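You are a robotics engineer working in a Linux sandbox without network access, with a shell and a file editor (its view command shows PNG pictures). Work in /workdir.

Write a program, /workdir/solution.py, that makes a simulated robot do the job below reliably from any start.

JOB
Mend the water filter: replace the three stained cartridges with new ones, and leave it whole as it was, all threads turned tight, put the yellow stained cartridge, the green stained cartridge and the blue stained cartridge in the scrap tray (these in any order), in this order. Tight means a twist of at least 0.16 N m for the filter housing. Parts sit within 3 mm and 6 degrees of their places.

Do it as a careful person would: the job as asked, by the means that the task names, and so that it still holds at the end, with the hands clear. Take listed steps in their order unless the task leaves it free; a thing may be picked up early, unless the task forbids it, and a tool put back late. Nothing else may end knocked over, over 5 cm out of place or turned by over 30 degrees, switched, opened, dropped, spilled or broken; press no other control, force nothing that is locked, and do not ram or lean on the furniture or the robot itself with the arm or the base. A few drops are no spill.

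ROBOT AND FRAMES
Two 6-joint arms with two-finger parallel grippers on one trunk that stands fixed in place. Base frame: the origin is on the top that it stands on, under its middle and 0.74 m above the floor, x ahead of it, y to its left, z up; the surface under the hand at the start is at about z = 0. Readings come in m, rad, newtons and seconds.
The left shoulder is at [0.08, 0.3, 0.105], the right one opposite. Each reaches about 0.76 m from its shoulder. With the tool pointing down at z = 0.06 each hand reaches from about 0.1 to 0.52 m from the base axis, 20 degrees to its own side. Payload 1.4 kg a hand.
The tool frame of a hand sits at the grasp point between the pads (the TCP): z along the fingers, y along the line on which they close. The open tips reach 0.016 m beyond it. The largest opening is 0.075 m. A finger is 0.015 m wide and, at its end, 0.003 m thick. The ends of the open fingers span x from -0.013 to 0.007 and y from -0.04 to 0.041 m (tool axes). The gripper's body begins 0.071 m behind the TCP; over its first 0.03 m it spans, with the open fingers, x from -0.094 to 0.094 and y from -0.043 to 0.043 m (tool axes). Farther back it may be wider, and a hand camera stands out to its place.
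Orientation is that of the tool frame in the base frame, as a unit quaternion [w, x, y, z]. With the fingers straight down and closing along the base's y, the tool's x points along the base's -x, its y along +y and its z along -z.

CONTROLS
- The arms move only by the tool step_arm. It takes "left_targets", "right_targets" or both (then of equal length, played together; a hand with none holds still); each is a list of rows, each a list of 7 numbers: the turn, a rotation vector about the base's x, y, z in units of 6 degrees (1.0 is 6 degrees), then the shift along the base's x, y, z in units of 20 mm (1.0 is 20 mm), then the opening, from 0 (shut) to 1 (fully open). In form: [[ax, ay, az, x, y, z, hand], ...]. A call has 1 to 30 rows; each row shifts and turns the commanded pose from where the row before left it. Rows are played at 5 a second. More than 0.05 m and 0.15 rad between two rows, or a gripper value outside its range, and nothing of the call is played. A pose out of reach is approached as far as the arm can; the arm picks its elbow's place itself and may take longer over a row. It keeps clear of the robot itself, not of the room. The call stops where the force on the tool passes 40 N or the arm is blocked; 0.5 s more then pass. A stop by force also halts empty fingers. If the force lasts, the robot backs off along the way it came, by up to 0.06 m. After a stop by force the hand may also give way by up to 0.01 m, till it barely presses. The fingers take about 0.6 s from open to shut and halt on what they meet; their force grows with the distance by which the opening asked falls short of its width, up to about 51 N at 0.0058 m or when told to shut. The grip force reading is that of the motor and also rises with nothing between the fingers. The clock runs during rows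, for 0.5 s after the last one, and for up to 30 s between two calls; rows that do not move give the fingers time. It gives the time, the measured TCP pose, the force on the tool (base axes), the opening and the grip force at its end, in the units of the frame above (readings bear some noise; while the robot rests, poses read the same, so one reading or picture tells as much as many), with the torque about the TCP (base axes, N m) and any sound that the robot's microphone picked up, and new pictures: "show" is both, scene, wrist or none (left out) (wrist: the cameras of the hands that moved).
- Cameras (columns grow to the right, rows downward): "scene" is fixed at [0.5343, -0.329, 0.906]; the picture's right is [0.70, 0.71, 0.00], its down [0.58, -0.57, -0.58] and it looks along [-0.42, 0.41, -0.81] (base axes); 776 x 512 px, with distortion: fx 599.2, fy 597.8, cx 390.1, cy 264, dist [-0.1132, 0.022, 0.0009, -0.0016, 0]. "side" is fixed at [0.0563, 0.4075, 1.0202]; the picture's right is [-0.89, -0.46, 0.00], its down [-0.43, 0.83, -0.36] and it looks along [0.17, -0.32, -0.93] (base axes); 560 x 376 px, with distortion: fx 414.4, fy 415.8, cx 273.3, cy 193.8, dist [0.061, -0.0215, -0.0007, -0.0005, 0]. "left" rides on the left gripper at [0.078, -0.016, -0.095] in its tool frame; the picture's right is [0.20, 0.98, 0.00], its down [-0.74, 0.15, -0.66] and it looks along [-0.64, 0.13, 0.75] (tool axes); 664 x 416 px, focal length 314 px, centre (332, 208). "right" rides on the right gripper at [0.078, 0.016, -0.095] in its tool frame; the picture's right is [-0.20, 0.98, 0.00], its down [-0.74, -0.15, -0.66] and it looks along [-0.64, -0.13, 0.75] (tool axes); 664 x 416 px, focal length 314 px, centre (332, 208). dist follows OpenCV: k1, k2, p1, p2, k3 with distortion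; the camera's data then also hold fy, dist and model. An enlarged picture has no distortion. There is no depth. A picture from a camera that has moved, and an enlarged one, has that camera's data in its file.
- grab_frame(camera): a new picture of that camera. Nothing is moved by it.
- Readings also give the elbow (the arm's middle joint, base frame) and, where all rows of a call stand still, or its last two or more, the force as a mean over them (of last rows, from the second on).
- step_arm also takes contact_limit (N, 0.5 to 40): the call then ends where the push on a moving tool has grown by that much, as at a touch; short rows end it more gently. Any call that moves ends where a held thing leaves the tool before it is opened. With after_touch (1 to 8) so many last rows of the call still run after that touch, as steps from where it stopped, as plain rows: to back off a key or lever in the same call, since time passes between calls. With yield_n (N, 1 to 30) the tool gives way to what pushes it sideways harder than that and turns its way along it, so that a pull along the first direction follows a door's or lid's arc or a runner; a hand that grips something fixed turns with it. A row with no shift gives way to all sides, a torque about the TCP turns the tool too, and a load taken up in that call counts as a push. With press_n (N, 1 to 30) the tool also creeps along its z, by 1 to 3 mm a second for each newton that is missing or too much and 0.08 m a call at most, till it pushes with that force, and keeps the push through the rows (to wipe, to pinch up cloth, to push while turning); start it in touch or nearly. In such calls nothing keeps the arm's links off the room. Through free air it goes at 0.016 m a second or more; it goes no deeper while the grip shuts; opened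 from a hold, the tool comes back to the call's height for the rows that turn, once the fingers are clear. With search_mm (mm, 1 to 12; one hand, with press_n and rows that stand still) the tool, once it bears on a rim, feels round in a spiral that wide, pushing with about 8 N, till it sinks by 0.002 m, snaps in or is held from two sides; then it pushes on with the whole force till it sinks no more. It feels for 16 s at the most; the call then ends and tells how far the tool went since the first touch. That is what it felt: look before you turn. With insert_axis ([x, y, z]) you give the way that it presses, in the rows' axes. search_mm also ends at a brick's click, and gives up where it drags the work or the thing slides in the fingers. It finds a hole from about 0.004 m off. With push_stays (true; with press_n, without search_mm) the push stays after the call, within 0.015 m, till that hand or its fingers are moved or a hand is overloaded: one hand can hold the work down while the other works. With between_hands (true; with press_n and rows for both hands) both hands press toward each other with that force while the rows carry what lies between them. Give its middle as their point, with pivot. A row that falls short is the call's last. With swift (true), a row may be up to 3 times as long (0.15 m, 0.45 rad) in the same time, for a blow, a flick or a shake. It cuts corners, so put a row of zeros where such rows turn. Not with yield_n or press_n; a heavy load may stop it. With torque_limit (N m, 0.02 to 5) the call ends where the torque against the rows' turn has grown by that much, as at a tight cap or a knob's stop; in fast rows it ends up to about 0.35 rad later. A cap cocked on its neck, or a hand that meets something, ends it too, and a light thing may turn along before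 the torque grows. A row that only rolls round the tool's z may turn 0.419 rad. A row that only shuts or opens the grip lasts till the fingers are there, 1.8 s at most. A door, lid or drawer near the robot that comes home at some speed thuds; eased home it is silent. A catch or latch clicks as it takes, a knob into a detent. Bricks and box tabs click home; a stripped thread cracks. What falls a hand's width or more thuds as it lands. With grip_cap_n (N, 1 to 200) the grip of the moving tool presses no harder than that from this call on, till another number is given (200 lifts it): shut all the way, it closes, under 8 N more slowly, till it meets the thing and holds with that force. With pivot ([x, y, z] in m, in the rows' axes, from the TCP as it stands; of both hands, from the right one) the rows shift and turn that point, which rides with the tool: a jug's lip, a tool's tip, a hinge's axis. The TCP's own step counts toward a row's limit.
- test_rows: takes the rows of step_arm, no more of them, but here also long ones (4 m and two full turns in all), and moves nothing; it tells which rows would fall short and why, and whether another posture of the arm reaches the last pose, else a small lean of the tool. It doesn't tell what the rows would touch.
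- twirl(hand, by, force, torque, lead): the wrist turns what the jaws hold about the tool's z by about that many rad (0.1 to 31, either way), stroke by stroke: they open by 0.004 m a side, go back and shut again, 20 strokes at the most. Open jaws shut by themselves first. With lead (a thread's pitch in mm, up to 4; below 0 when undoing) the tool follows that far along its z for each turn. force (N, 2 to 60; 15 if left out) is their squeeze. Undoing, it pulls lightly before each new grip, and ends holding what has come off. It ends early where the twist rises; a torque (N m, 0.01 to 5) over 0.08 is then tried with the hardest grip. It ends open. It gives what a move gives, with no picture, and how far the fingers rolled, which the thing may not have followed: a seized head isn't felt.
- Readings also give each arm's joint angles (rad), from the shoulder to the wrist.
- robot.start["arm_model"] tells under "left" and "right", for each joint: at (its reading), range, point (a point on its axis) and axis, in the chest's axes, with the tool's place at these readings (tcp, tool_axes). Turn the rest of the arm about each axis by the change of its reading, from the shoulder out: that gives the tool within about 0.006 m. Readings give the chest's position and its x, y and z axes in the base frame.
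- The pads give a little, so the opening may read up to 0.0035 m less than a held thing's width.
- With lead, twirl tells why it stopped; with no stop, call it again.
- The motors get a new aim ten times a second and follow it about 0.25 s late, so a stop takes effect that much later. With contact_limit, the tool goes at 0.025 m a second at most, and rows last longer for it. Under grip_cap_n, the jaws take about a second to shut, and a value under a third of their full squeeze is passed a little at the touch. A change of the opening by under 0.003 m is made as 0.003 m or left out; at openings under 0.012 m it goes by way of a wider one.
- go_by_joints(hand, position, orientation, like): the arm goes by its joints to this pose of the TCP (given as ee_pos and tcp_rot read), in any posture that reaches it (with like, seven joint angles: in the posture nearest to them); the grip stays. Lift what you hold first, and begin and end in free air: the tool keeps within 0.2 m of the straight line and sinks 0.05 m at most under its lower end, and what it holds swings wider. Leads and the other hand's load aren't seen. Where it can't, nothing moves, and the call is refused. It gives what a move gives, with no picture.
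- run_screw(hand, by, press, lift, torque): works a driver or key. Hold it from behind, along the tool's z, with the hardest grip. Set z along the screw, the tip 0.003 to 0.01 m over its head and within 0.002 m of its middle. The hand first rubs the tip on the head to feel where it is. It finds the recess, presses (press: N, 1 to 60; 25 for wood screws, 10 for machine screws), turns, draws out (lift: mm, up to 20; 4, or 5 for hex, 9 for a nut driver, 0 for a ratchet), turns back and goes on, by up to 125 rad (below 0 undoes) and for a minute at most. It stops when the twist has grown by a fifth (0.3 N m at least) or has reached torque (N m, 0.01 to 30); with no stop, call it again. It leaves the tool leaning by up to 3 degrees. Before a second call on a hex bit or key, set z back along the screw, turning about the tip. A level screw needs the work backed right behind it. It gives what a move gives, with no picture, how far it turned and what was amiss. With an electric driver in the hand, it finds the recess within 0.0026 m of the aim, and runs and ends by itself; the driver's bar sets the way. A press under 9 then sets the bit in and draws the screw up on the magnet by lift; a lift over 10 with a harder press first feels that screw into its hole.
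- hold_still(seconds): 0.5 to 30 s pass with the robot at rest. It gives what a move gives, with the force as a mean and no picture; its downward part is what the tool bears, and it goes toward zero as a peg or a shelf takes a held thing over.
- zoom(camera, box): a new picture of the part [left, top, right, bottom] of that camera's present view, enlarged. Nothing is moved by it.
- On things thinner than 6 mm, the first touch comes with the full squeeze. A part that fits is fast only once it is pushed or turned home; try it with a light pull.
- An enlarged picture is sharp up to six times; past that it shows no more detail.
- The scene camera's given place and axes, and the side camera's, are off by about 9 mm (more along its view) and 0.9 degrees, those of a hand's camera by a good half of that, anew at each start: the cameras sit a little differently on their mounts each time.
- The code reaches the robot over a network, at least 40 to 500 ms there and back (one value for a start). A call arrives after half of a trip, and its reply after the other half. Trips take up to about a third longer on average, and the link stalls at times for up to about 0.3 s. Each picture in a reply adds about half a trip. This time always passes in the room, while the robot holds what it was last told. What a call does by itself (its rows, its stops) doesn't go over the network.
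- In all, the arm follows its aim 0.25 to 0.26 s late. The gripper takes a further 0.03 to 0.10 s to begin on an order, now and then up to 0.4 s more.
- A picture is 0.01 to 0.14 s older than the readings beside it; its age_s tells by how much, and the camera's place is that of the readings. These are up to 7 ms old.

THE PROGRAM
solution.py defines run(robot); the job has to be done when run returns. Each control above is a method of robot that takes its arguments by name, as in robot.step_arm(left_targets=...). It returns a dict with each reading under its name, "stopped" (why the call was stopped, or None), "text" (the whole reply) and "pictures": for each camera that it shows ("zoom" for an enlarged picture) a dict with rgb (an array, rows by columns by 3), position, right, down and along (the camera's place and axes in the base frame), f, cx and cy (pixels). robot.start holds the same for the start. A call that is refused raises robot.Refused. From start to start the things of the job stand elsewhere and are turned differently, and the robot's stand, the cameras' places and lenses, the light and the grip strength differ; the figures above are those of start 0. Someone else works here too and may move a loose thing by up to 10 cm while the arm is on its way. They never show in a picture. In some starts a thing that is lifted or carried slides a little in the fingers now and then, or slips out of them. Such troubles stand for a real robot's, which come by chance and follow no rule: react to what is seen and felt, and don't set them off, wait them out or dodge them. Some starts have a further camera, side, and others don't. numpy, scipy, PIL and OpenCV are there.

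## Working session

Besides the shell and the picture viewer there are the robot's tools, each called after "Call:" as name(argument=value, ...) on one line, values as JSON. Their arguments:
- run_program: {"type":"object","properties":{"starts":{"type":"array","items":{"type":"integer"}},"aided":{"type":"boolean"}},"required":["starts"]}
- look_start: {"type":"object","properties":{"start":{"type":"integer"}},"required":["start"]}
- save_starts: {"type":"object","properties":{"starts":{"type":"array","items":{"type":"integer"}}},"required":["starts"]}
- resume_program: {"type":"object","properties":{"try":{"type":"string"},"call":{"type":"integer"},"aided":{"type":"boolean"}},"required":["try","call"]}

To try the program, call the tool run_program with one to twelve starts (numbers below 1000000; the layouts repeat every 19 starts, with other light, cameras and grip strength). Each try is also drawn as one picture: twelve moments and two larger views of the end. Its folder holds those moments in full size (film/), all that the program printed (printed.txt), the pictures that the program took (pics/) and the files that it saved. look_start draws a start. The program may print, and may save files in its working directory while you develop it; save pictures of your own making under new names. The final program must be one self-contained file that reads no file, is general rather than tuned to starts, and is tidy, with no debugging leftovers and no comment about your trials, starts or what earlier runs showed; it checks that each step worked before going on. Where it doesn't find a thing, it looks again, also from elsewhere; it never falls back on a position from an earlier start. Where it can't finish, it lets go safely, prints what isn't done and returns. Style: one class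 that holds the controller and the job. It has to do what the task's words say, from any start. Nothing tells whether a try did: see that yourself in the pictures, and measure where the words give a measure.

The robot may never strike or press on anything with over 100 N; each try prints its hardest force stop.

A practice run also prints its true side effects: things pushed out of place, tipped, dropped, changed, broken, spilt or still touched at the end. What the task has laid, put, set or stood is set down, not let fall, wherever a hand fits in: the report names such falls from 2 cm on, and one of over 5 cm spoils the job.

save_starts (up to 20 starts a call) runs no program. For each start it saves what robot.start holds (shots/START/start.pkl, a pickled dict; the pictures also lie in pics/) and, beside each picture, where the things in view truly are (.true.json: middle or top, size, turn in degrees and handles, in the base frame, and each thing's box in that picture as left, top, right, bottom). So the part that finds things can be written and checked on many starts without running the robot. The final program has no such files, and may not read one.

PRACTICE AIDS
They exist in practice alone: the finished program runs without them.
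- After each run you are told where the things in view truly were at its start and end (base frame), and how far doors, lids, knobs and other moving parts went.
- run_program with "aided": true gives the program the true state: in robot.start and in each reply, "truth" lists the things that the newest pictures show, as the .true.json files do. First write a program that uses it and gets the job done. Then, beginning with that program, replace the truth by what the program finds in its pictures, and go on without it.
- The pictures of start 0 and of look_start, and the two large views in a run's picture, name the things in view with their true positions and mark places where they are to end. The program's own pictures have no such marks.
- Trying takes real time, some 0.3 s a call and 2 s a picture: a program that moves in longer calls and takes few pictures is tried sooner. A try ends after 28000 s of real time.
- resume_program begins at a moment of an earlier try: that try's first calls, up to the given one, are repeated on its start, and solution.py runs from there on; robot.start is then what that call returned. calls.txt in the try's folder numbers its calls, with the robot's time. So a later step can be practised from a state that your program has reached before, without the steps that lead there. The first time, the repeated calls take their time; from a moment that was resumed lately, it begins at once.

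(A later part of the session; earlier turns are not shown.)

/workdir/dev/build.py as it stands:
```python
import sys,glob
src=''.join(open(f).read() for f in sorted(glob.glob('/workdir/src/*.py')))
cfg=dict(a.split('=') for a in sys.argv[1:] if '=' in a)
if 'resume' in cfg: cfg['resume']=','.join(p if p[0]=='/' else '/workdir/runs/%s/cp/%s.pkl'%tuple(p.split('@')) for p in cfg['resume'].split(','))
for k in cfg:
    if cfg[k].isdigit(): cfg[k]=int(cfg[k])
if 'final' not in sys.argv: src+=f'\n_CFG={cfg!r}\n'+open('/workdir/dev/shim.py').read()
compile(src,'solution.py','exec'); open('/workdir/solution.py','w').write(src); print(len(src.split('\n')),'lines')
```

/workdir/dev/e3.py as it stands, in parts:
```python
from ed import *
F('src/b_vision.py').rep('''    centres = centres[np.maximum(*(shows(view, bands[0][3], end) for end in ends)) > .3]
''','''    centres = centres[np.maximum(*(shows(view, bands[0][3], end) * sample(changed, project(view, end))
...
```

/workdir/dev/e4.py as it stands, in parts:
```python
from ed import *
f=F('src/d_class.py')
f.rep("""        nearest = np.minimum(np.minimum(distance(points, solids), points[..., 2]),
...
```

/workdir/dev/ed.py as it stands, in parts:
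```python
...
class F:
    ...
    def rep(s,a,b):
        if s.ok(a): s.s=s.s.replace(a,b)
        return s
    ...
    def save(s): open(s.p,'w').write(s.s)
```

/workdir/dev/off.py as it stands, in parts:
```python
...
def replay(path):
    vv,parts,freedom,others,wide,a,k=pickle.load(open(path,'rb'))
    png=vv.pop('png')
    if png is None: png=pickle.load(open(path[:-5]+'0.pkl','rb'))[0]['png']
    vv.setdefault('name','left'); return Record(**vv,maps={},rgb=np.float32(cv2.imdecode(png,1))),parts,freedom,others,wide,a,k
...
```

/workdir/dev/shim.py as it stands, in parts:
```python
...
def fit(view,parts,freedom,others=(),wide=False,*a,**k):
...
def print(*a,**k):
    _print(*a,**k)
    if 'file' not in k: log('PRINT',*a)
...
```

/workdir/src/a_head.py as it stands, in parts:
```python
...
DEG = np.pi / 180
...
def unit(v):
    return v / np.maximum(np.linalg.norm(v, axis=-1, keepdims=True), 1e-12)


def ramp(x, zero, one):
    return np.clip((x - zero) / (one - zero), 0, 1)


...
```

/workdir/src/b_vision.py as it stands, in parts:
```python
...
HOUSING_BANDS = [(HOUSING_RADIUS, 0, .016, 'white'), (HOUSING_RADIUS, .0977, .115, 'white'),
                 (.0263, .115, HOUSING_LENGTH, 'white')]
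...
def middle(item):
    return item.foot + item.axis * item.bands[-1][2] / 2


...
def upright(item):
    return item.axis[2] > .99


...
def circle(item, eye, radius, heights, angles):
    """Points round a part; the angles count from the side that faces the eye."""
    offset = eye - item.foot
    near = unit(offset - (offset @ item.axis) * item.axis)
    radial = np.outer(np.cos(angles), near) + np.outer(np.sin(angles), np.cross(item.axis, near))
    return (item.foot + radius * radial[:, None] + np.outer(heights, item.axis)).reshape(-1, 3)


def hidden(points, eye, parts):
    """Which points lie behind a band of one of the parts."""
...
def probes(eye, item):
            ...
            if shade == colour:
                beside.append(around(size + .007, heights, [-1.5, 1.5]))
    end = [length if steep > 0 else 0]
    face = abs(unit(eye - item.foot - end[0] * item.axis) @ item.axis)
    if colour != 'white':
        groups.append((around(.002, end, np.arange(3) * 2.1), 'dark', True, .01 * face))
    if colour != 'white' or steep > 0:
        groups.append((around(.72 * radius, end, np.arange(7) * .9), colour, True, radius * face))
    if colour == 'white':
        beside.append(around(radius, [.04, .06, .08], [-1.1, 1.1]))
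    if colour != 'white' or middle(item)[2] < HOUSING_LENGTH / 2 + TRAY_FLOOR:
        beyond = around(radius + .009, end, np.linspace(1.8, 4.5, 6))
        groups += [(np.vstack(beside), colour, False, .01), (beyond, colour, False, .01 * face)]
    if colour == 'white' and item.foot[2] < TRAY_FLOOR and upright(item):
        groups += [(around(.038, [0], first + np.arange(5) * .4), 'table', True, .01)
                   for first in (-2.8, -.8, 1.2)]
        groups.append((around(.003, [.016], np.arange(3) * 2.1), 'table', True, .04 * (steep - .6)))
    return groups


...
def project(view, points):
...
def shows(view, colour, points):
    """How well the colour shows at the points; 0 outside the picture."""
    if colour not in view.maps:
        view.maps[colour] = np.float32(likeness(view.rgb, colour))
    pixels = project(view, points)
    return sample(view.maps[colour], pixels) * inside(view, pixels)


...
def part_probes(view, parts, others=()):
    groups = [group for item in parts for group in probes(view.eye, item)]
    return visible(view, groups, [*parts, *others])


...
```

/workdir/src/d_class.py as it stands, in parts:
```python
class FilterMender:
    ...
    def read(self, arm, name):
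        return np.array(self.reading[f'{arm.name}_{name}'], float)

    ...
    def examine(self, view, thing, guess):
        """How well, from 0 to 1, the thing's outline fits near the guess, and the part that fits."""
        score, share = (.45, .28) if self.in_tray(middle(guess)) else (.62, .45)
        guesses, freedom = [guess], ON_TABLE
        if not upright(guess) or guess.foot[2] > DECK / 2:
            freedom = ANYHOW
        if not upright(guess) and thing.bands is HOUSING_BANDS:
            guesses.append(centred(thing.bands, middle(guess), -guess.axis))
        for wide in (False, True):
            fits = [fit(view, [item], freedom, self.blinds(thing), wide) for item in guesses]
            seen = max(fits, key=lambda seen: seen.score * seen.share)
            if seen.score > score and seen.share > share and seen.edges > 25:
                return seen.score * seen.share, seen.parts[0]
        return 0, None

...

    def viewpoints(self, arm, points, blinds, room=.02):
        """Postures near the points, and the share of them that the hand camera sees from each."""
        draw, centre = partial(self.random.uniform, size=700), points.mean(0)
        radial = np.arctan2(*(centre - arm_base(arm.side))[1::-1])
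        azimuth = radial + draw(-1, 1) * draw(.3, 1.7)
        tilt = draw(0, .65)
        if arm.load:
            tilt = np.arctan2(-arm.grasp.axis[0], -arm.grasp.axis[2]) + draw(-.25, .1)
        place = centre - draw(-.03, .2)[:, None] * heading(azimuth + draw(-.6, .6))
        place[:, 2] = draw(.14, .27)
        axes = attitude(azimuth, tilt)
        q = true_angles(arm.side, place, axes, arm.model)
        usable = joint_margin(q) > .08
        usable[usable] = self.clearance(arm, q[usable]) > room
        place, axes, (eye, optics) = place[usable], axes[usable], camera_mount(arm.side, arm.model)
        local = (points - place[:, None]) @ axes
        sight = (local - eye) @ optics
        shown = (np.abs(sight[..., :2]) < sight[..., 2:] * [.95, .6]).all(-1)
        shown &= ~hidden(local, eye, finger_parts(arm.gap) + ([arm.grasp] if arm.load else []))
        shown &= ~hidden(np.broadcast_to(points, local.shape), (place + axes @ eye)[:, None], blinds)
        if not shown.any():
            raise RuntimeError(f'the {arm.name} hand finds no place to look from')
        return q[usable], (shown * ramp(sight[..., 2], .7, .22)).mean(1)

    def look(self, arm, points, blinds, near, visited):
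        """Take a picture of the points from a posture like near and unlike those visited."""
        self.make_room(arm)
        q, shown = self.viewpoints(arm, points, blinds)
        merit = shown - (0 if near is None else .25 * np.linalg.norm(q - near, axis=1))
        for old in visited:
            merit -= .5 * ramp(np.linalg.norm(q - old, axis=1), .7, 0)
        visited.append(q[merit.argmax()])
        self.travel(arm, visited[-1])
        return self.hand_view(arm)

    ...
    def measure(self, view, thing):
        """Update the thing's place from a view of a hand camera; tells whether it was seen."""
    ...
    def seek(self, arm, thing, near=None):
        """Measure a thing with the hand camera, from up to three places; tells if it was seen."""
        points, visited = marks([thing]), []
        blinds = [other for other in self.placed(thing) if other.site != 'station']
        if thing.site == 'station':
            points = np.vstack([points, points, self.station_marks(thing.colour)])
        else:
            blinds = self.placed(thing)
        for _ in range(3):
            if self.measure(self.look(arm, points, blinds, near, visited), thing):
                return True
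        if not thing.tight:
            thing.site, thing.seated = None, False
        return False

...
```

View /tmp/m.png

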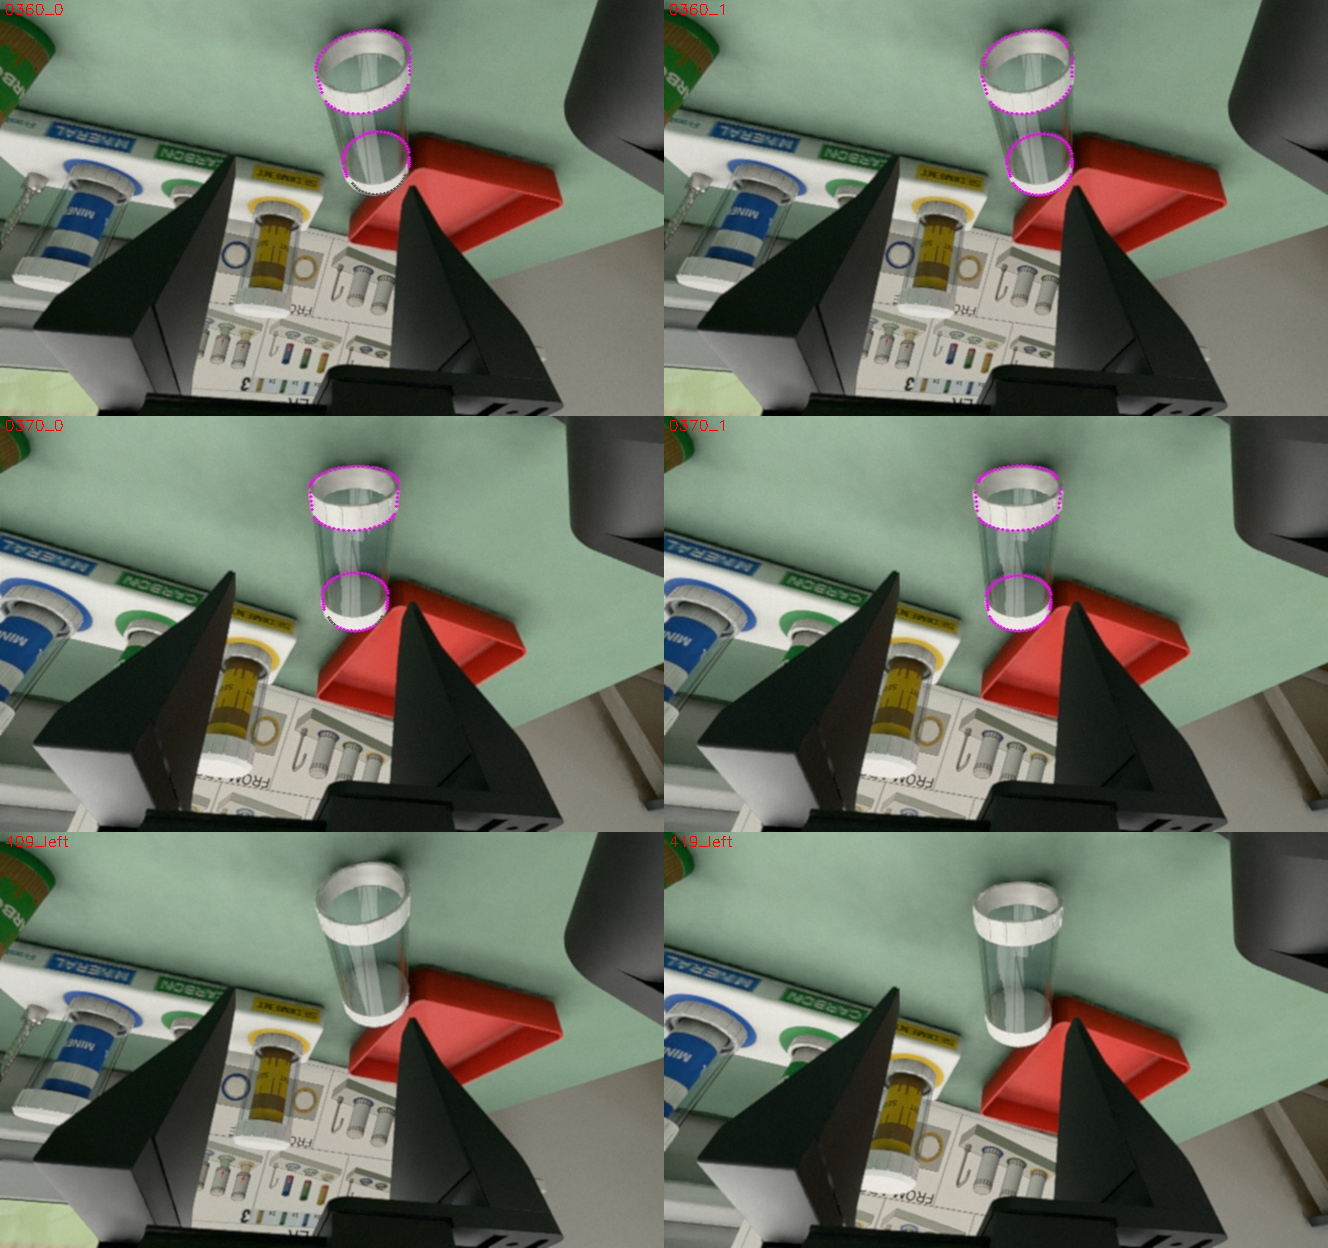

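```bash
cd /workdir/dev && cat ed.py && sed -n 1,60p off.py && cat > e30.py <<'EOF'
from ed import *
F('src/b_vision.py').rep("""    if colour == 'white':
        beside.append(around(radius, [.04, .06, .08], [-1.1, 1.1]))
""","""    if colour == 'white':
        beside.append(around(radius, [.04, .06, .08], [-1.1, 1.1]))
    if colour == 'white' and not upright(item):
        through = around(.016, end, [-.85, -.65, .65, .85])
        groups += [(through, colour, steep > 0, .04 * (face - .4))] * 2
""").save()
F('src/d_class.py').rep("""            seen = max(fits, key=lambda seen: seen.score * seen.share)
""","""            seen = max(fits, key=lambda seen: seen.score + .2 * seen.share + .08 * (seen is fits[0]))
""").save()
EOF
python e30.py; cd ..; sed -n 1,203p src/a_head.py | head -75
```

```text
"""edit helper: from ed import *  (misses are reported, not fatal)"""
class F:
    def __init__(s,p): s.p='/workdir/'+p; s.s=open(s.p).read()
    def ok(s,a):
        if s.s.count(a)!=1: print('MISS',s.p,s.s.count(a),repr(a[:90]))
        return s.s.count(a)==1
    def rep(s,a,b):
        if s.ok(a): s.s=s.s.replace(a,b)
        return s
    def between(s,a,b,new):
        if s.ok(a): i=s.s.index(a); j=s.s.index(b,i); s.s=s.s[:i]+new+s.s[j:]
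        return s
    def save(s): open(s.p,'w').write(s.s)
"""offline harness: exec(open('/workdir/dev/off.py').read())"""
import sys,pickle,json,glob,time
exec(''.join(open(f).read() for f in sorted(glob.glob('/workdir/src/*.py'))))
np.set_printoptions(precision=2,suppress=True,linewidth=220)
def truth(n):
    T={}
    for f in glob.glob(f'/workdir/shots/{n}/pics/*.true.json'):
        d=json.load(open(f)); d=d if isinstance(d,list) else d['things']
        for t in d:
            if 'centre' in t: T[(t['name'],tuple(t['centre']))]=t
    return list(T.values())
def start(n): return pickle.load(open(f'/workdir/shots/{n}/start.pkl','rb'))
def mender(n):
    m=FilterMender(Record(start=start(n))); T=truth(n)
    H=np.array(sorted([t['centre'] for t in T if t['name']=='filter housing'],key=lambda c:c[1]))
    m.set_filter(H[1],np.arctan2(*(H[2]-H[0])[1::-1]))
    for t in (*m.housings.values(),*m.stained.values()): t.foot,t.site,t.seated=m.station(t.colour),'station',True
    for t,c in zip(m.new.values(),[t['centre'] for t in T if t['name']=='filter cartridge']): t.foot,t.site=np.array([c[0],c[1],0.]),'table'
    tr=[t for t in T if t['name']=='scrap tray'][0]
    m.tray=Record(centre=np.array([*tr['centre'][:2],0.]),angle=(tr['yaw']+90)*DEG)
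    return m
def checkpoint(path,n=0):
    m=FilterMender(Record(start=start(n))); vars(m).update(pickle.load(open(path,'rb')))
    for t in m.housings.values(): t.bands=HOUSING_BANDS
    for t in m.things: vars(t).setdefault('fallen',False); vars(t).setdefault('tight',False)
    for name,c in m.cameras.items():
        if 'first' not in vars(c): c.first=np.float32(cv2.imread(sorted(glob.glob(path.split('/cp/')[0]+f'/pics/0*_{name}.png'))[1])[...,::-1])
    return m
def replay(path):
    vv,parts,freedom,others,wide,a,k=pickle.load(open(path,'rb'))
    png=vv.pop('png')
    if png is None: png=pickle.load(open(path[:-5]+'0.pkl','rb'))[0]['png']
    vv.setdefault('name','left'); return Record(**vv,maps={},rgb=np.float32(cv2.imdecode(png,1))),parts,freedom,others,wide,a,k
def overlay(view,parts,others=()):
    im=cv2.cvtColor(np.uint8(view.rgb),cv2.COLOR_RGB2BGR)
    for it in parts:
        for e in outlines(view.eye,it):
            hid=hidden(e[0],view.eye,[*parts,*others,*view.blinds])
            for p,h in zip(project(view,e[0]),hid):
                if abs(p).max()<3000: cv2.circle(im,(int(p[0]*8),int(p[1]*8)),8,(90,90,90) if h else (255,0,255),-1,cv2.LINE_AA,3)
    return im
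def edge_overlay(r,others=()):
    v=r.view; im=cv2.resize(cv2.cvtColor(np.uint8(v.rgb),cv2.COLOR_RGB2BGR),None,fx=2,fy=2,interpolation=cv2.INTER_CUBIC)
    pts,px,nm,s=find_edges(v,r.parts,others,2); good={tuple(p) for p,a,n in zip(pts,px,nm) if abs((project(v,p)-a)@n)<1}; weak={tuple(p) for p in pts}
    for it in r.parts:
        for e in outlines(v.eye,it):
            hid=hidden(e[0],v.eye,[*r.parts,*others,*v.blinds])
            for P,p,h in zip(e[0],project(v,e[0]),hid):
                if abs(p).max()<3000 and not h: cv2.circle(im,(int((p[0]*2+.5)*8),int((p[1]*2+.5)*8)),12,(0,255,0) if tuple(P) in good else (255,255,0) if tuple(P) in weak else (0,0,255),-1,cv2.LINE_AA,3)
    return im
def refit(path):
    v,parts,fr,oth,w,a,k=replay(path); return fit(v,parts,fr,oth,w,*a,**k),oth
def crop(r,oth,W=300,H=400):
    im=edge_overlay(r,oth); c=(2*project(r.view,np.mean([middle(p) for p in r.parts],0))).astype(int)
    x=int(np.clip(c[0]-W//2,0,im.shape[1]-W)); y=int(np.clip(c[1]-H//2,0,im.shape[0]-H)); return im[y:y+H,x:x+W].copy()
def sheet(paths,out='/tmp/m.png',cols=5,W=300,H=400):
    ims=[]
    for p in paths:
        r,oth=refit(p); im=crop(r,oth,W,H); cv2.putText(im,f"{p.split('/')[-3][:3]} {p.split('/')[-1][:-4]} e{r.edges} {r.share:.2f} s{r.score:.2f}",(2,14),0,.5,(255,0,255),2); ims.append(im)
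    ims+=[0*ims[0]]*(-len(ims)%cols); cv2.imwrite(out,np.vstack([np.hstack(ims[i:i+cols]) for i in range(0,len(ims),cols)]))
"""Renew the three cartridges of the water filter, then put the stained ones in the scrap tray.

Every part is a stack of coloured round bands. The fixed cameras find the parts roughly; the hand
cameras, calibrated on the filter itself, measure them again before each grasp and each insertion.
Lengths are in metres, angles in radians.
"""
from functools import partial
from itertools import product
from types import SimpleNamespace as Record

import cv2
import numpy as np
from scipy.optimize import least_squares
from scipy.spatial.transform import Rotation

UP = np.array([0., 0., 1.])
DEG = np.pi / 180

# The arms.
SIDES = {'left': 1, 'right': -1}
JOINT_LOW = np.array([-2.583, -1.536, .42, -1.536, .035, -2.059])
JOINT_HIGH = np.array([3.019, 2.059, 3.054, 1.536, 3.107, 2.059])
TOOL_DOWN = np.diag([-1., 1., -1.])
WRIST_TO_TCP = np.array([-.044, 0, -.1663])
FULL_GAP = .075
FINGERTIP = np.array([.0065, 0, .016])
FRICTION_LAG = np.array([.010, .018, .023, .026, .019, .019])
BACKLASH = .0025
FLEX = np.array([.0015, .002, .004])
# Spread of the calibration: joint offsets, shift of the base, place and turn of the camera, flex.
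MODEL_SPREAD = np.r_[np.array([2.5, 1.5, 1.5, 3, 3, 3]) * DEG, .03, .025, .015,
                     [.006] * 3, [.012] * 3, .001, .002, .003]

SPINS = np.arange(24) * 15 * DEG
TILTS = np.array([25, 30, 20, 35, 15, 40, 8, 45, 0, 52]) * DEG
FALLEN_TILTS = np.array([55, 48, 62, 40, 70, 25, 90, -55, -48, -62, -40, -70, -90]) * DEG
REST_TURNS = np.array([65, 20, 105]) * DEG
SWEEP_TURNS = np.array([50, 0, -40, -80]) * DEG
TABLE_MIDDLE, TABLE_HALF = np.array([.25, 0, 0]), (.35, .55)

# How far a camera's given pose may be off: angle and distance.
FIXED_DOUBT, CORRECTED_DOUBT = (DEG, .012), (.3 * DEG, .003)
HAND_DOUBTS = (4.5 * DEG, .02), (2 * DEG, .012), (.15 * DEG, .0008)
# How far things may lie from where they are expected: three turns and three shifts.
STILL = np.zeros(6)
FILTER_SHIFTS = np.array([[0, 0, .015, .004, .004, 0], [0, 0, .15, .04, .04, 0]])
ON_TABLE = np.array([.003, .003, .001, .015, .015, .0015])
NEARBY = np.array([0, 0, 0, .003, .003, 0])
ON_STATION = np.array([.06, .06, .001, .003, .003, .006])
IN_FINGERS = np.array([.02, .07, .02, .005, .001, .005])
ANYHOW = np.array([.12, .12, .12, .012, .012, .005])

# The filter and its parts.
COLOURS = ('blue', 'green', 'yellow')
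STATION_PITCH = .095
DECK = .034
NECK_HEIGHT = .012
SPIGOT_HEIGHT = .02
THREAD_PITCH = .003
THREAD_TURN = 760 * DEG
THREAD_RISE = THREAD_PITCH * THREAD_TURN / (2 * np.pi)
TIGHT_TWIST = .42
CARTRIDGE_RADIUS, CARTRIDGE_LENGTH = .018, .095
HOUSING_RADIUS, HOUSING_LENGTH = .029, .118
SQUEEZE = .0044
TRAY_HALF, TRAY_RIM, TRAY_FLOOR = np.array([.1, .08]), .04, .004
# Base, tap, spout and leaflets as (centre, half size, rounding, lean), with x along the row.
FILTER_SOLIDS = [([-.027, 0, .017], [.165, .0525, .017], 0, 0),
                 ([-.167, -.021, .085], [0, 0, .085], .009, 0),
                 ([-.167, .013, .152], [0, .034, .018], .006, 0),
                 ([.23, -.165, .13], [.31, .04, .15], 0, .29),
                 ([-.8, -.165, .13], [.35, .04, .15], 0, .29)]
# Hue, its half width, and the least saturation.
HUES = {'yellow': (48, 10, .75), 'green': (119, 44, .38), 'blue': (226, 34, .38),
        'red': (3, 12, .55), 'brown': (35, 15, .3)}
```

```bash
cd /workdir && cat > dev/t_end.py <<'EOF'
exec(open('/workdir/dev/off.py').read())
for p in sys.argv[1:]:
    out=[]
    for k in (0,1):
        v,parts,fr,oth,w,a,kw=replay(f'{p}_{k}.pkl')
        for it in parts: it.bands=HOUSING_BANDS
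        r=fit(v,parts,fr,oth,w,*a,**kw); it=r.parts[0]
        out.append(f'hd {np.arctan2(it.axis[1],it.axis[0])/DEG:.0f} steep {unit(v.eye-middle(it))@it.axis:.2f} share {r.share:.2f} score {r.score:.2f}')
    print(p,out)
EOF
python dev/t_end.py runs/025_start15/fits/{0350,0356,0360,0365,0370}
```

```text
runs/025_start15/fits/0350 ['hd 26 steep -0.62 share 0.61 score 0.95', 'hd -152 steep 0.66 share 0.50 score 0.59']
runs/025_start15/fits/0356 ['hd 26 steep 0.05 share 0.71 score 0.94', 'hd -157 steep 0.03 share 0.61 score 0.94']
runs/025_start15/fits/0360 ['hd 27 steep -0.73 share 0.61 score 0.84', 'hd -153 steep 0.71 share 0.64 score 0.72']
runs/025_start15/fits/0365 ['hd -153 steep -0.12 share 0.44 score 0.95', 'hd 26 steep 0.07 share 0.82 score 0.99']
runs/025_start15/fits/0370 ['hd 26 steep -0.60 share 0.63 score 0.99', 'hd -154 steep 0.56 share 0.67 score 0.99']
```

```bash
cd /workdir && cat > /tmp/t.py <<'EOF'
exec(open('/workdir/dev/off.py').read())
ims=[]
for p in ['0370_0','0370_1','0360_0','0360_1']:
    v,parts,fr,oth,w,a,kw=replay(f'runs/025_start15/fits/{p}.pkl')
    for it in parts: it.bands=HOUSING_BANDS
    r=fit(v,parts,fr,oth,w,*a,**kw); it=r.parts[0]
    im=cv2.resize(cv2.cvtColor(np.uint8(v.rgb),cv2.COLOR_RGB2BGR),None,fx=3,fy=3,interpolation=cv2.INTER_CUBIC)
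    print(p)
    for pts,col,want,wt in part_probes(r.view,[it],oth):
        s=shows(r.view,col,pts); print('  ',col,want,round(wt,2),s)
        for q in project(r.view,pts): cv2.circle(im,(int(q[0]*3+1),int(q[1]*3+1)),2,(0,255,0) if want else (0,0,255),-1)
    c=(3*project(r.view,middle(it))).astype(int); ims.append(im[40:690,c[0]-190:c[0]+190])
cv2.imwrite('/tmp/m.png',np.hstack(ims))
EOF
python /tmp/t.py
```

```text
0370_0
   white True 1.0 [1. 1. 1. 1. 1.]
   white True 1.0 [1. 1. 1. 1. 1.]
   white False 0.0 [1.   0.94 0.01 0.69]
   white False 0.0 [1.   0.94 0.01 0.69]
   white False 1.0 [0.   0.02 0.   0.3  0.   0.19 0.   0.   0.   0.03]
   white False 1.0 [0.04 0.   0.   0.   0.   0.  ]
0370_1
   white True 1.0 [1. 1. 1. 1. 1.]
   white True 1.0 [1. 1. 1. 1. 1.]
   white True 1.0 [1. 1. 1. 1. 1. 1. 1.]
   white True 0.0 [1. 1. 1. 1.]
   white True 0.0 [1. 1. 1. 1.]
   white False 1.0 [0.3  0.   0.13 0.03 0.   0.   0.   0.   0.   0.  ]
   white False 0.98 [0.   0.   0.   0.   0.   0.04]
0360_0
   white True 1.0 [1. 1. 1. 1. 1.]
   white True 1.0 [0.99 1.   1.   1.   1.  ]
   white False 1.0 [0.22 0.32 0.41 0.42]
   white False 1.0 [0.22 0.32 0.41 0.42]
   white False 1.0 [0.19 0.32 0.   0.41 0.   0.   0.   0.   0.01 0.51]
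   white False 1.0 [0.25 0.14 0.   0.   0.   0.36]
0360_1
   white True 1.0 [1. 1. 1. 1. 1.]
   white True 1.0 [1. 1. 1. 1. 1.]
   white True 1.0 [1.   0.23 1.   1.   1.   1.   0.42]
   white True 1.0 [0.46 0.39 0.41 0.2 ]
   white True 1.0 [0.46 0.39 0.41 0.2 ]
   white False 1.0 [0.37 0.   0.28 0.31 0.63 0.   0.   0.   0.   0.04]
   white False 1.0 [0.4  0.   0.09 0.   0.23 0.26]
```

View /tmp/m.png

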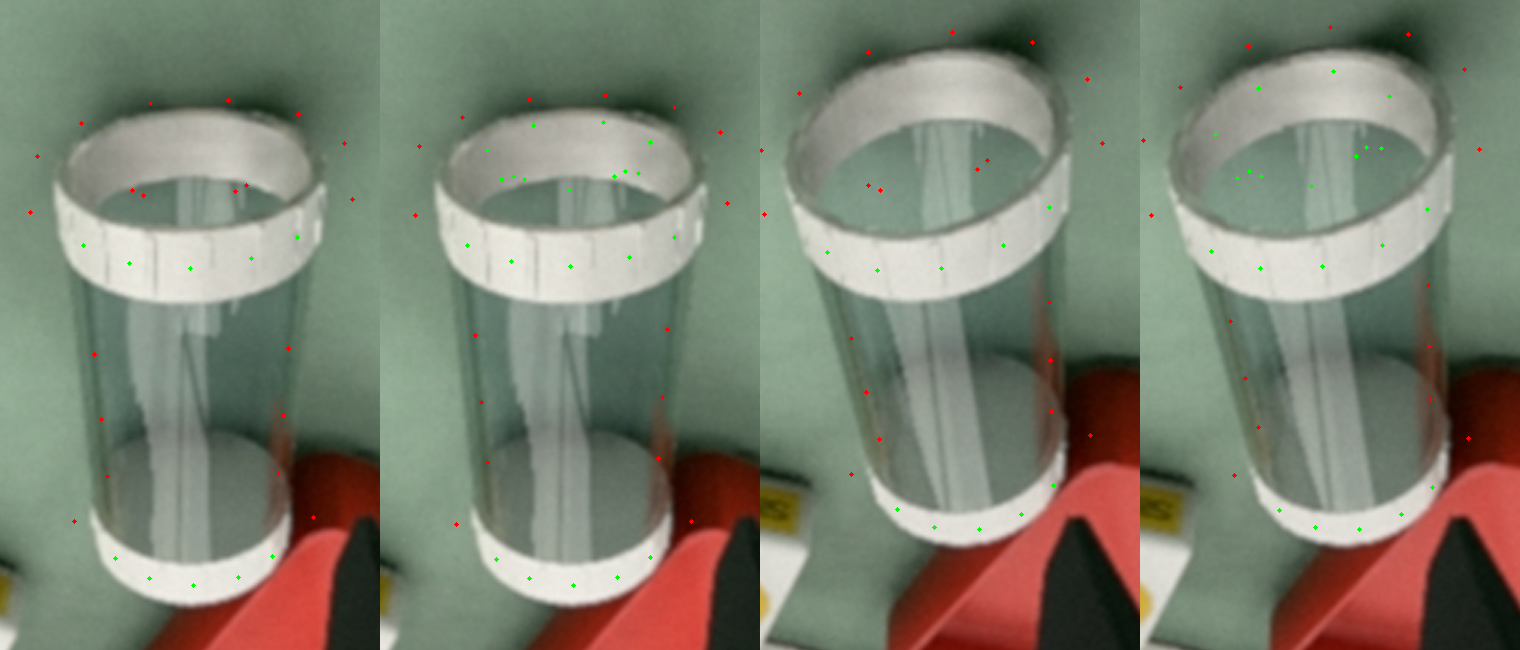

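```bash
cd /workdir/dev && cat > e31.py <<'EOF'
from ed import *
F('src/b_vision.py').rep("""        through = around(.016, end, [-.85, -.65, .65, .85])
        groups += [(through, colour, steep > 0, .04 * (face - .4))] * 2
""","""        through, width = around(.02, end, [-.6, -.45, .45, .6]), .05 * (face - .33)
        groups.append((through, colour, steep > 0, width))
        groups += [(through, 'table', False, width)] if steep > 0 else []
""").save()
EOF
python e31.py; cd ..; python dev/t_end.py runs/025_start15/fits/{0350,0356,0360,0365,0370}; sed -n 75,203p src/a_head.py | grep -n "^def " ; cat src/c_room.py
```

```text
runs/025_start15/fits/0350 ['hd 26 steep -0.62 share 0.61 score 0.98', 'hd -152 steep 0.66 share 0.50 score 0.46']
runs/025_start15/fits/0356 ['hd 26 steep 0.05 share 0.71 score 0.94', 'hd -157 steep 0.03 share 0.61 score 0.94']
runs/025_start15/fits/0360 ['hd 27 steep -0.73 share 0.61 score 0.89', 'hd -153 steep 0.71 share 0.64 score 0.58']
runs/025_start15/fits/0365 ['hd -153 steep -0.12 share 0.44 score 0.95', 'hd 26 steep 0.07 share 0.82 score 0.99']
runs/025_start15/fits/0370 ['hd 26 steep -0.60 share 0.63 score 0.87', 'hd -154 steep 0.56 share 0.67 score 0.91']
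6:def unit(v):
10:def ramp(x, zero, one):
14:def heading(angle):
18:def turn(vector):
22:def turn_vector(matrix):
26:def about(axis, angle):
37:def attitude(azimuth, tilt):
42:def frame(axis):
47:def grid(centre, half, step):
52:def eased(count):
59:def arm_base(side):
63:def forward(side, q):
75:def inverse(side, place, axes):
95:def joint_margin(q):
99:def sag(side, q, flex):
114:def true_pose(side, q, model):
119:def true_angles(side, place, axes, model):
124:def camera_mount(side, model):


# ---------------------------------------------------------------- room to move

def solid(centre, half, radius=0., axes=np.eye(3)):
    """A box whose edges along z are rounded by radius; with no width of its own, a cylinder."""
    return np.r_[axes.T.ravel(), centre @ axes, half, radius]


def column(foot, radius, height, axis=UP):
    return solid(foot + axis * height / 2, [0, 0, height / 2], radius, frame(axis))


def distance(points, solids):
    """From each point to the nearest of the solids; below zero inside one."""
    def corner(a, b):
        return np.hypot(np.maximum(a, 0), np.maximum(b, 0)) + np.minimum(np.maximum(a, b), 0)

    solids = np.float32(solids)
    local = np.float32(points).reshape(-1, 3) @ solids[:, :9].reshape(-1, 3).T
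    x, y, z = (np.abs(local.reshape(-1, len(solids), 3) - solids[:, 9:12]) - solids[:, 12:15]).T
    return corner(corner(x, y) - solids[:, 15:], z).min(0).reshape(points.shape[:-1])


def hand_balls(side, gap):
    """Balls (x, y, z, radius) in the tool frame that cover fingers, gripper and camera."""
    finger = ((-.003, .003, .009, .008), (-.004, .004, -.012, .011), (-.008, .007, -.035, .016),
              (-.008, .008, -.06, .022))
    return np.array([(x, s * (gap / 2 + y), z, r) for x, y, z, r in finger for s in (-1, 1)]
                    + [(.076, -side * .016, -.1, .025), (.04, 0, -.11, .02),
                       (-.025, 0, -.11, .043), (-.065, 0, -.11, .04), (-.044, 0, -.166, .045)])


def load_balls(item):
    radius, length = item.bands[0][0], item.bands[-1][2]
    rims = circle(item, item.foot + frame(item.axis)[:, 0], radius - .004, [.004, length - .004],
                  SPINS[::3])
    core = item.foot + np.outer(np.linspace(radius, length - radius, 4), item.axis)
    return np.vstack([np.c_[rims, np.full(len(rims), .004)], np.c_[core, np.full(4, radius)]])


def marks(parts):
    """Points all over the parts, to judge how much of them a camera would see."""
    return np.vstack([circle(item, item.foot + frame(item.axis)[:, 0], item.bands[0][0],
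                             np.linspace(0, item.bands[-1][2], 3), SPINS[::6]) for item in parts])


def grasp_of(thing, tilt, height=None, short=0.):
    """Where the thing lies in the tool frame when the fingers hold it with that tilt.

    They hold it at that height above its foot, with the TCP that far short of its axis.
    """
    axis = UP @ attitude(0., tilt)
    across = unit(UP - axis[2] * axis)
    return part(thing.bands, short * across - (height or thing.grip_height) * axis, axis)


def grasps(thing):
    """The ways to hold a thing, the best first. One that has fallen may be held by its foot too."""
    if not thing.fallen:
        return [grasp_of(thing, tilt) for tilt in TILTS]
    return ([grasp_of(thing, tilt, short=.006) for tilt in FALLEN_TILTS]
            + [grasp_of(thing, tilt, thing.length - thing.grip_height, .006)
               for tilt in np.array([90, -90, 115, -115]) * DEG])


def make_thing(name, colour, bands, grip_depth):
    return Record(name=name, colour=colour, bands=bands, foot=None, axis=UP, site=None,
                  seated=False, fallen=False, tight=False, radius=bands[0][0],
                  length=bands[-1][2], grip_height=bands[-1][2] - grip_depth)


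def upright_pose(grasp, axes, target):
    """The tool pose nearest to the axes that has the grasped thing at the target."""
    axes = turn(np.cross(axes @ grasp.axis, target.axis)) @ axes
    return target.foot - axes @ grasp.foot, axes
```

```bash
cd /workdir/dev && cat > e32.py <<'EOF'
from ed import *
F('src/b_vision.py').rep(".05 * (face - .33)",".06 * (face - .38)").save()
F('src/d_class.py').rep(".08 * (seen is fits[0])",".1 * (seen is fits[0])"
).rep('''    def viewpoints(self, arm, points, blinds, room=.02):
        """Postures near the points, and the share of them that the hand camera sees from each."""
''','''    def viewpoints(self, arm, points, blinds, room=.02, along=None):
        """Postures near the points, and how well the hand camera sees them from each.

        If a direction is given, it is better to look along it, either way.
        """
''').rep('''        shown &= ~hidden(np.broadcast_to(points, local.shape), (place + axes @ eye)[:, None], blinds)
''','''        eyes = place + axes @ eye
        shown &= ~hidden(np.broadcast_to(points, local.shape), eyes[:, None], blinds)
''').rep('''        return q[usable], (shown * ramp(sight[..., 2], .7, .22)).mean(1)

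    def look(self, arm, points, blinds, near, visited):''','''        slant = 1 if along is None else ramp(np.abs(unit(eyes - centre) @ along), -.2, .75)
        return q[usable], slant * (shown * ramp(sight[..., 2], .7, .22)).mean(1)

    def look(self, arm, points, blinds, near, visited, along=None):''').rep('''        q, shown = self.viewpoints(arm, points, blinds)
        merit = shown -''','''        q, shown = self.viewpoints(arm, points, blinds, along=along)
        merit = shown -''').rep('''        for _ in range(3):
            if self.measure(self.look(arm, points, blinds, near, visited), thing):
''','''        along = thing.axis if thing.fallen and near is None else None
        for _ in range(3):
            if self.measure(self.look(arm, points, blinds, near, visited, along), thing):
''').save()
EOF
python e32.py; cd ..; python dev/build.py resume=021_start14@178,022_start15@346,022_start13@147,022_start9@126,022_start6@292 steps=5
```

```text
1957 lines
```

Call:
resume_program(try="022_start15", call=346, aided=true)

```text
start 15: the program ran to its end; ended at 1090 s after 155 calls; force stops 0; side effects: none; picture: runs/026_start15/film.png
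truly, at the start (base frame, m): filter cartridge middle [0.357, -0.311, 0.048], turned 134.0 degrees; filter cartridge middle [0.281, -0.319, 0.048], turned 117.0 degrees; filter cartridge middle [0.182, -0.075, 0.048], turned -156.0 degrees; filter housing middle [0.395, 0.187, 0.093], turned -90.0 degrees; filter housing middle [0.395, 0.092, 0.093], turned -90.0 degrees; filter housing middle [0.395, -0.003, 0.093], turned -90.0 degrees; stained cartridge middle [0.395, 0.187, 0.082], turned -90.0 degrees; stained cartridge middle [0.395, 0.092, 0.082], turned -90.0 degrees; stained cartridge middle [0.395, -0.003, 0.082], turned -90.0 degrees; filter scrap top [0.345, 0.365, 0.004], turned -90.0 degrees; scrap tray middle [0.345, 0.365, 0.02], turned -90.0 degrees; leaflet middle [0.596, 0.269, 0.133], turned -98.0 degrees; filter base middle [0.395, 0.065, 0.085], turned -90.0 degrees; limiter ring middle [0.255, -0.485, 0.005], turned -90.0 degrees; swivel spout middle [0.395, -0.563, 0.052], turned 0.0 degrees; spout rest middle [0.395, -0.563, 0.023], turned 0.0 degrees
truly, at the end (base frame, m): filter cartridge middle [0.357, -0.311, 0.048], turned 134.0 degrees; filter cartridge middle [0.395, 0.092, 0.082], turned -176.0 degrees; filter cartridge middle [0.396, -0.003, 0.082], turned -152.0 degrees; filter housing middle [0.395, 0.187, 0.093], turned -90.0 degrees; filter housing middle [0.395, 0.092, 0.093], turned 171.0 degrees; filter housing middle [0.395, -0.003, 0.093], turned 61.0 degrees; stained cartridge middle [0.395, 0.187, 0.082], turned -90.0 degrees; stained cartridge middle [0.251, -0.02, 0.048], turned -77.0 degrees; stained cartridge middle [0.253, -0.147, 0.048], turned -104.0 degrees; filter scrap top [0.345, 0.367, 0.004], turned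 -91.0 degrees; limiter ring middle [0.255, -0.485, 0.005], turned -90.0 degrees; glide ring middle [0.255, -0.575, 0.004], turned -90.0 degrees; foot ring middle [0.255, -0.675, 0.006], turned -90.0 degrees; swivel spout middle [0.395, -0.563, 0.052], turned 0.0 degrees; scrap tray middle [0.345, 0.367, 0.02], turned -91.0 degrees; spout rest middle [0.395, -0.563, 0.023], turned 0.0 degrees
Not done: the new yellow cartridge is not in the filter; the blue stained cartridge is not in the scrap tray; the green stained cartridge is not in the scrap tray; the yellow stained cartridge is not in the scrap tray.
```

```bash
cd /workdir && grep -v "fit n" runs/026_start15/log.txt | cut -c1-200 | head -90
```

```text
   0 /workdir/runs/022_start15/cp/346.pkl
 346 ---- t=772 real=0 cpu=0
 346 > find_things
 347  travel l [156.  508.2 230.2] az 66 tilt 25 e=[-6.   3.8 -0.9] clr 87
 354  findings [(0, None), (0, None), (0, None), (0, None), (0, None)]
 355  travel l [274.5 377.6 230.2] az 21 tilt 25 e=[ 2.   1.7 -5.1] clr 87
 356  travel r [ 274.1 -376.2  228.5] az -20 tilt 25 e=[ 9.  -4.3 -3.6] clr 83
 363  findings [(0.65, [225.0, 241.0, 27.0]), (0, None), (0, None), (0, None), (0, None)]
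 363  = the housing of the green station table seated False foot [172.  214.7  26.9] tilt 89.7 hd 26 TRUE [224. 237.  29.] tilt 90 yaw -64.0 d=[ 0.9  3.8 -1.8]
 363  > seek left the housing of the green station None
 364   travel r [ 157.8 -504.6  228.5] az -65 tilt 25 e=[ 5.3 -2.5  2.3] clr 83
 365   travel l [161.5 203.5 140.2] az 12 tilt 27 e=[-2.1  0.1 -0.5] clr 34
 366    findings [(0.5, [227.0, 238.0, 28.0])]
 366    = the housing of the green station table seated False foot [174.1 211.1  27.5] tilt 89.9 hd 27 TRUE [224. 237.  29.] tilt 90 yaw -64.0 d=[ 2.7  0.9 -1.3]
 366   = the housing of the green station table seated False foot [174.1 211.1  27.5] tilt 89.9 hd 27 TRUE [224. 237.  29.] tilt 90 yaw -64.0 d=[ 2.7  0.9 -1.3]
 366 ---- t=814 real=50 cpu=19
 366 > stand_up the housing of the green station
 368  = plan (0,None,None,None)
 368  = plan (0.56,left,part[13.  0.  6.],part[220.5  73.9  29. ])
 368  > pick left the housing of the green station part[13.  0.  6.]
 368   > seek left the housing of the green station .
 369    travel l [163.3 195.7 141.9] az 5 tilt 22 e=[ 1.1 -0.2 -1.6] clr 46
 370     findings [(0.54, [225.0, 240.0, 27.0])]
 370     = the housing of the green station table seated False foot [172.5 213.2  26.2] tilt 89.5 hd 27 TRUE [224. 237.  29.] tilt 90 yaw -64.0 d=[ 1.   3.2 -2.3]
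 370    = the housing of the green station table seated False foot [172.5 213.2  26.2] tilt 89.5 hd 27 TRUE [224. 237.  29.] tilt 90 yaw -64.0 d=[ 1.   3.2 -2.3]
 371   travel l [184.  219.1  87.3] az 28 tilt 0 e=[ 1.   0.6 -0.5] clr 29
 372   = check [-1.3 -1.5  0. ]  TRUE [224. 237.  29.] tilt 90 yaw -64.0 d=[-0.3  1.6 -2.3]
 373   line l [182.7 217.6  32.3] e=[0.8 0.1 0.2] er=[ 0.  -0.3  0.1] F=[ 0.  -1.6  2.3] M=[11.  4.  4.] gap=74.9 gf=0
 374   = grip F=[ 0.8 -0.8  4.7] M=[15. -2.  8.] gap=57.1 gf=25
 375   line l [184.  219.1  92.3] e=[-1.7  0.4 -0.8] er=[ 0.   0.5 -0.1] F=[-0.1 -1.2 -4.4] M=[  2. -10.   5.] gap=57.1 gf=24
 375  > set_down left part[220.5  73.9  29. ] table
 376   travel l [227.1  85.4  94.2] az 70 tilt 0 e=[-0.8 -0.1  0.5] clr 57
 377   = load True grip [-89.5  -2.    3.2] tilt 90.4 -1.4 TRUE [251. 124.  91.] tilt 91 yaw -29.0 d=[-2.2 -1.5  0.6]
 378   line l [228.4  87.2  43.5] e=[-4.3 -0.3 -1.2] er=[ 0.   0.7 -0.4] F=[ 0.7 -0.3  1.2] M=[-1. 13. -6.] gap=57.1 gf=24
 379   line l [228.4  87.2  29.5] e=[-4.9  1.4  2.7] er=[ 0.3  0.7 -0.1] F=[-1.4  0.   6.7] M=[12.  5. -8.] gap=57.1 gf=24
 380   line l [228.4  87.2  25.5] e=[-4.1  1.4  6.2] er=[-0.1  0.6 -0.6] F=[-1.9 -0.8  8.7] M=[23.  3.  5.] gap=56.8 gf=23
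 380   > release left rec part[220.5  73.9  29. ] table
 382    line l [228.4  87.2  91.5] e=[ 2.8  1.4 -1.4] er=[0.3 0.2 0.2] F=[-0.7 -0.8 -3.7] M=[-12.  -5.  -7.] gap=74.9 gf=0
 382    > seek left the housing of the green station .
 383     travel l [195.2 141.5 159.7] az 8 tilt 3 e=[-0.1 -0.3  0.3] clr 87
 384      findings [(0.73, [249.0, 127.0, 28.0])]
 384      = the housing of the green station table seated False foot [219.2  76.1  27.9] tilt 89.8 hd 60 TRUE [251. 127.  29.] tilt 90 yaw -30.0 d=[-2.4  0.3 -0.9]
 384     = the housing of the green station table seated False foot [219.2  76.1  27.9] tilt 89.8 hd 60 TRUE [251. 127.  29.] tilt 90 yaw -30.0 d=[-2.4  0.3 -0.9]
 384 ---- t=846 real=78 cpu=22
 384 > stand_up the housing of the green station
 386  = plan (0.75,left,part[96.6  0.  41.6],part[225. 100.   0.])
 386  > pick left the housing of the green station part[96.6  0.  41.6]
 386   > seek left the housing of the green station .
 387    travel l [210.1 145.  142. ] az -14 tilt 13 e=[-0.8  0.4  0.3] clr 72
 388     findings [(0.78, [249.0, 127.0, 30.0])]
 388     = the housing of the green station table seated False foot [219.8  75.3  29.7] tilt 90.1 hd 60 TRUE [251. 127.  29.] tilt 90 yaw -30.0 d=[-2.  -0.5  0.6]
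 388    = the housing of the green station table seated False foot [219.8  75.3  29.7] tilt 90.1 hd 60 TRUE [251. 127.  29.] tilt 90 yaw -30.0 d=[-2.  -0.5  0.6]
 389   travel l [271.8 166.5  90.5] az -120 tilt 20 e=[-19.6 -33.6  33.2] clr 20
 390   = check [0.5 2.4 0. ]  TRUE [251. 127.  29.] tilt 90 yaw -30.0 d=[-1.4  2.   0.6]
 392   line l [272.4 168.9  35.5] e=[ 0.1  0.5 -0.2] er=[ 0.2 -0.3 -0. ] F=[-0.2 -0.5  2.5] M=[ 9. 10.  4.] gap=74.9 gf=0
 393   = grip F=[ 0.9 -0.4  2.1] M=[13.  9.  1.] gap=57.1 gf=20
 394   line l [271.9 166.5  95.5] e=[ 3.5 -0.4 -2. ] er=[0.2 0.4 1. ] F=[-0.4  0.7 -3.8] M=[ -2. -12.  -5.] gap=57.1 gf=20
 394  > set_down left part[225. 100.   0.] table
 395   travel l [220.7 102.5 165.8] az -30 tilt 70 e=[-1.9  3.3 -2.4] clr 60
 396   = load True grip [ 2.1 -0.   7.8] tilt 69.4 0.5 TRUE [223. 103. 112.] tilt 0 yaw 176.0 d=[ 1.2 -0.9  0.7]
 397   line l [220.3 104.6 121.7] e=[-2.   3.2 -2. ] er=[0.5 0.6 0.1] F=[-0.6 -2.2  1.8] M=[9. 8. 5.] gap=57.1 gf=20
 398   line l [220.3 104.6 107.7] e=[-0.2 -3.   2.4] er=[-0.5 -0.2 -0.5] F=[0.2 2.2 2.6] M=[10.  9.  4.] gap=57.1 gf=20
 399   line l [220.3 104.6 103.7] e=[ 1.1 -5.1  5.6] er=[-0.8 -0.7 -0.6] F=[-0.6  2.5  3.6] M=[ 8. 20. -8.] gap=57.1 gf=20
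 399   > release left rec part[225. 100.   0.] table
 401    line l [220.3 104.6 169.7] e=[ 0.  -0.2 -1.8] er=[-0.6  1.1  0.4] F=[-1.3  1.4 -5. ] M=[-5. -8.  2.] gap=74.9 gf=0
 401    > seek left the housing of the green station .
 402     travel l [159.2 109.5 141.9] az -36 tilt 21 e=[-0.2 -0.1 -0.5] clr 26
 403      findings [(0.83, [227.0, 98.0, 60.0])]
 403      = the housing of the green station table seated False foot [226.8  97.6   1. ] tilt 0.1 hd 50 TRUE [226.  99.  59.] tilt 0 yaw 161.0 d=[ 0.9 -1.4  1. ]
 403     = the housing of the green station table seated False foot [226.8  97.6   1. ] tilt 0.1 hd 50 TRUE [226.  99.  59.] tilt 0 yaw 161.0 d=[ 0.9 -1.4  1. ]
 403 ---- t=882 real=110 cpu=24
 403 > transfer the housing of the green station station
 403  = plan (0.73,left,part[52.5  0.  90.9],part[394.   93.2  40.3])
 403  > pick left the housing of the green station part[52.5  0.  90.9]
 403   > seek left the housing of the green station .
 404    travel l [210.3 141.7 146.5] az -78 tilt 20 e=[ 3.5 -2.1  0.6] clr 23
 405     findings [(0.92, [225.0, 98.0, 59.0])]
 405     = the housing of the green station table seated False foot [225.3  98.2   0.4] tilt 0.2 hd 49 TRUE [226.  99.  59.] tilt 0 yaw 161.0 d=[-0.5 -0.6  0.4]
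 405    = the housing of the green station table seated False foot [225.3  98.2   0.4] tilt 0.2 hd 49 TRUE [226.  99.  59.] tilt 0 yaw 161.0 d=[-0.5 -0.6  0.4]
 406   travel l [225.6  98.6 160.4] az -41 tilt 30 e=[ 0.1 -1.7 -0.6] clr 30
 407   = check [ 1.3 -0.4  0. ]  TRUE [226.  99.  59.] tilt 0 yaw 161.0 d=[ 0.8 -1.   0.4]
 408   line l [226.9  98.1 105.4] e=[-0.4 -0.3  1.3] er=[-0.2 -0.3 -0.2] F=[-1.5 -1.   2.2] M=[11.  7.  4.] gap=74.9 gf=0
 409   = grip F=[-1.7 -0.9  5.4] M=[19.  4. 12.] gap=57.1 gf=23
 410   line l [225.6  98.5 165.4] e=[-1.6  3.5 -3.9] er=[0.4 0.8 0.7] F=[-1.8  2.1 -4.2] M=[  1. -11.  -3.] gap=57.1 gf=24
 410  > insert left
 411   travel l [313.2 120.7 177.6] az 4 tilt 17 e=[-0.1  0.4 -0.8] clr 44
 412   = load True grip [ 1.4 -0.  -1.3] tilt 31.6 0.5 TRUE [301. 120. 134.] tilt 14 yaw -152.0 d=[-1.4 -0.3 -0.8]
 412   = filter True [394.8  92.5  34. ] 89.8
 413   travel l [396.4  91.5 245.7] az -30 tilt 32 e=[-0.1  1.9 -0.9] clr 13
 416    line l [396.5  91.5 155.7] e=[ 0.3  0.7 -0.9] er=[-0.   0.1  0.2] F=[ 4.7 -2.8  2.9] M=[8. 9. 9.] gap=57.1 gf=24
```

Call:
resume_program(try="021_start14", call=178, aided=true)

```text
start 14: the program ran to its end; ended at 697 s after 125 calls; force stops 0; side effects: none; picture: runs/027_start14/film.png
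truly, at the start (base frame, m): filter cartridge middle [0.006, -0.116, 0.048], turned 17.0 degrees; filter cartridge middle [0.109, 0.07, 0.048], turned 139.0 degrees; filter cartridge middle [0.208, 0.075, 0.048], turned -64.0 degrees; filter housing middle [0.341, 0.065, 0.093], turned -135.0 degrees; filter housing middle [0.274, -0.002, 0.093], turned -135.0 degrees; filter housing middle [0.206, -0.069, 0.093], turned -135.0 degrees; stained cartridge middle [0.341, 0.065, 0.082], turned -135.0 degrees; stained cartridge middle [0.274, -0.002, 0.082], turned -135.0 degrees; stained cartridge middle [0.206, -0.069, 0.082], turned -135.0 degrees; filter scrap top [0.431, 0.226, 0.004], turned -135.0 degrees; scrap tray middle [0.431, 0.226, 0.02], turned -135.0 degrees; filter base middle [0.255, -0.021, 0.085], turned -135.0 degrees; leaflet middle [0.583, -0.024, 0.133], turned -135.0 degrees
truly, at the end (base frame, m): filter cartridge middle [0.006, -0.116, 0.048], turned 17.0 degrees; filter cartridge middle [0.109, 0.07, 0.048], turned 139.0 degrees; filter cartridge middle [0.205, -0.069, 0.082], turned -96.0 degrees; filter housing middle [0.34, 0.065, 0.093], turned -135.0 degrees; filter housing middle [0.273, -0.002, 0.093], turned -135.0 degrees; filter housing middle [0.206, -0.069, 0.093], turned -112.0 degrees; stained cartridge middle [0.34, 0.065, 0.082], turned -135.0 degrees; stained cartridge middle [0.273, -0.002, 0.082], turned -135.0 degrees; stained cartridge middle [0.122, 0.009, 0.048], turned -138.0 degrees; filter scrap top [0.435, 0.23, 0.004], turned -136.0 degrees; swivel spout middle [-0.19, -0.465, 0.052], turned -45.0 degrees; spout rest middle [-0.189, -0.465, 0.023], turned -45.0 degrees
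truly, parts that move: third window handle turns from 0 (shut) to 90 (open) degrees: 0 at the start, 0 to 0 on the way, 0 at the end
Not done: the new green cartridge is not in the filter; the new yellow cartridge is not in the filter; the blue stained cartridge is not in the scrap tray; the green stained cartridge is not in the scrap tray; the yellow stained cartridge is not in the scrap tray.
```

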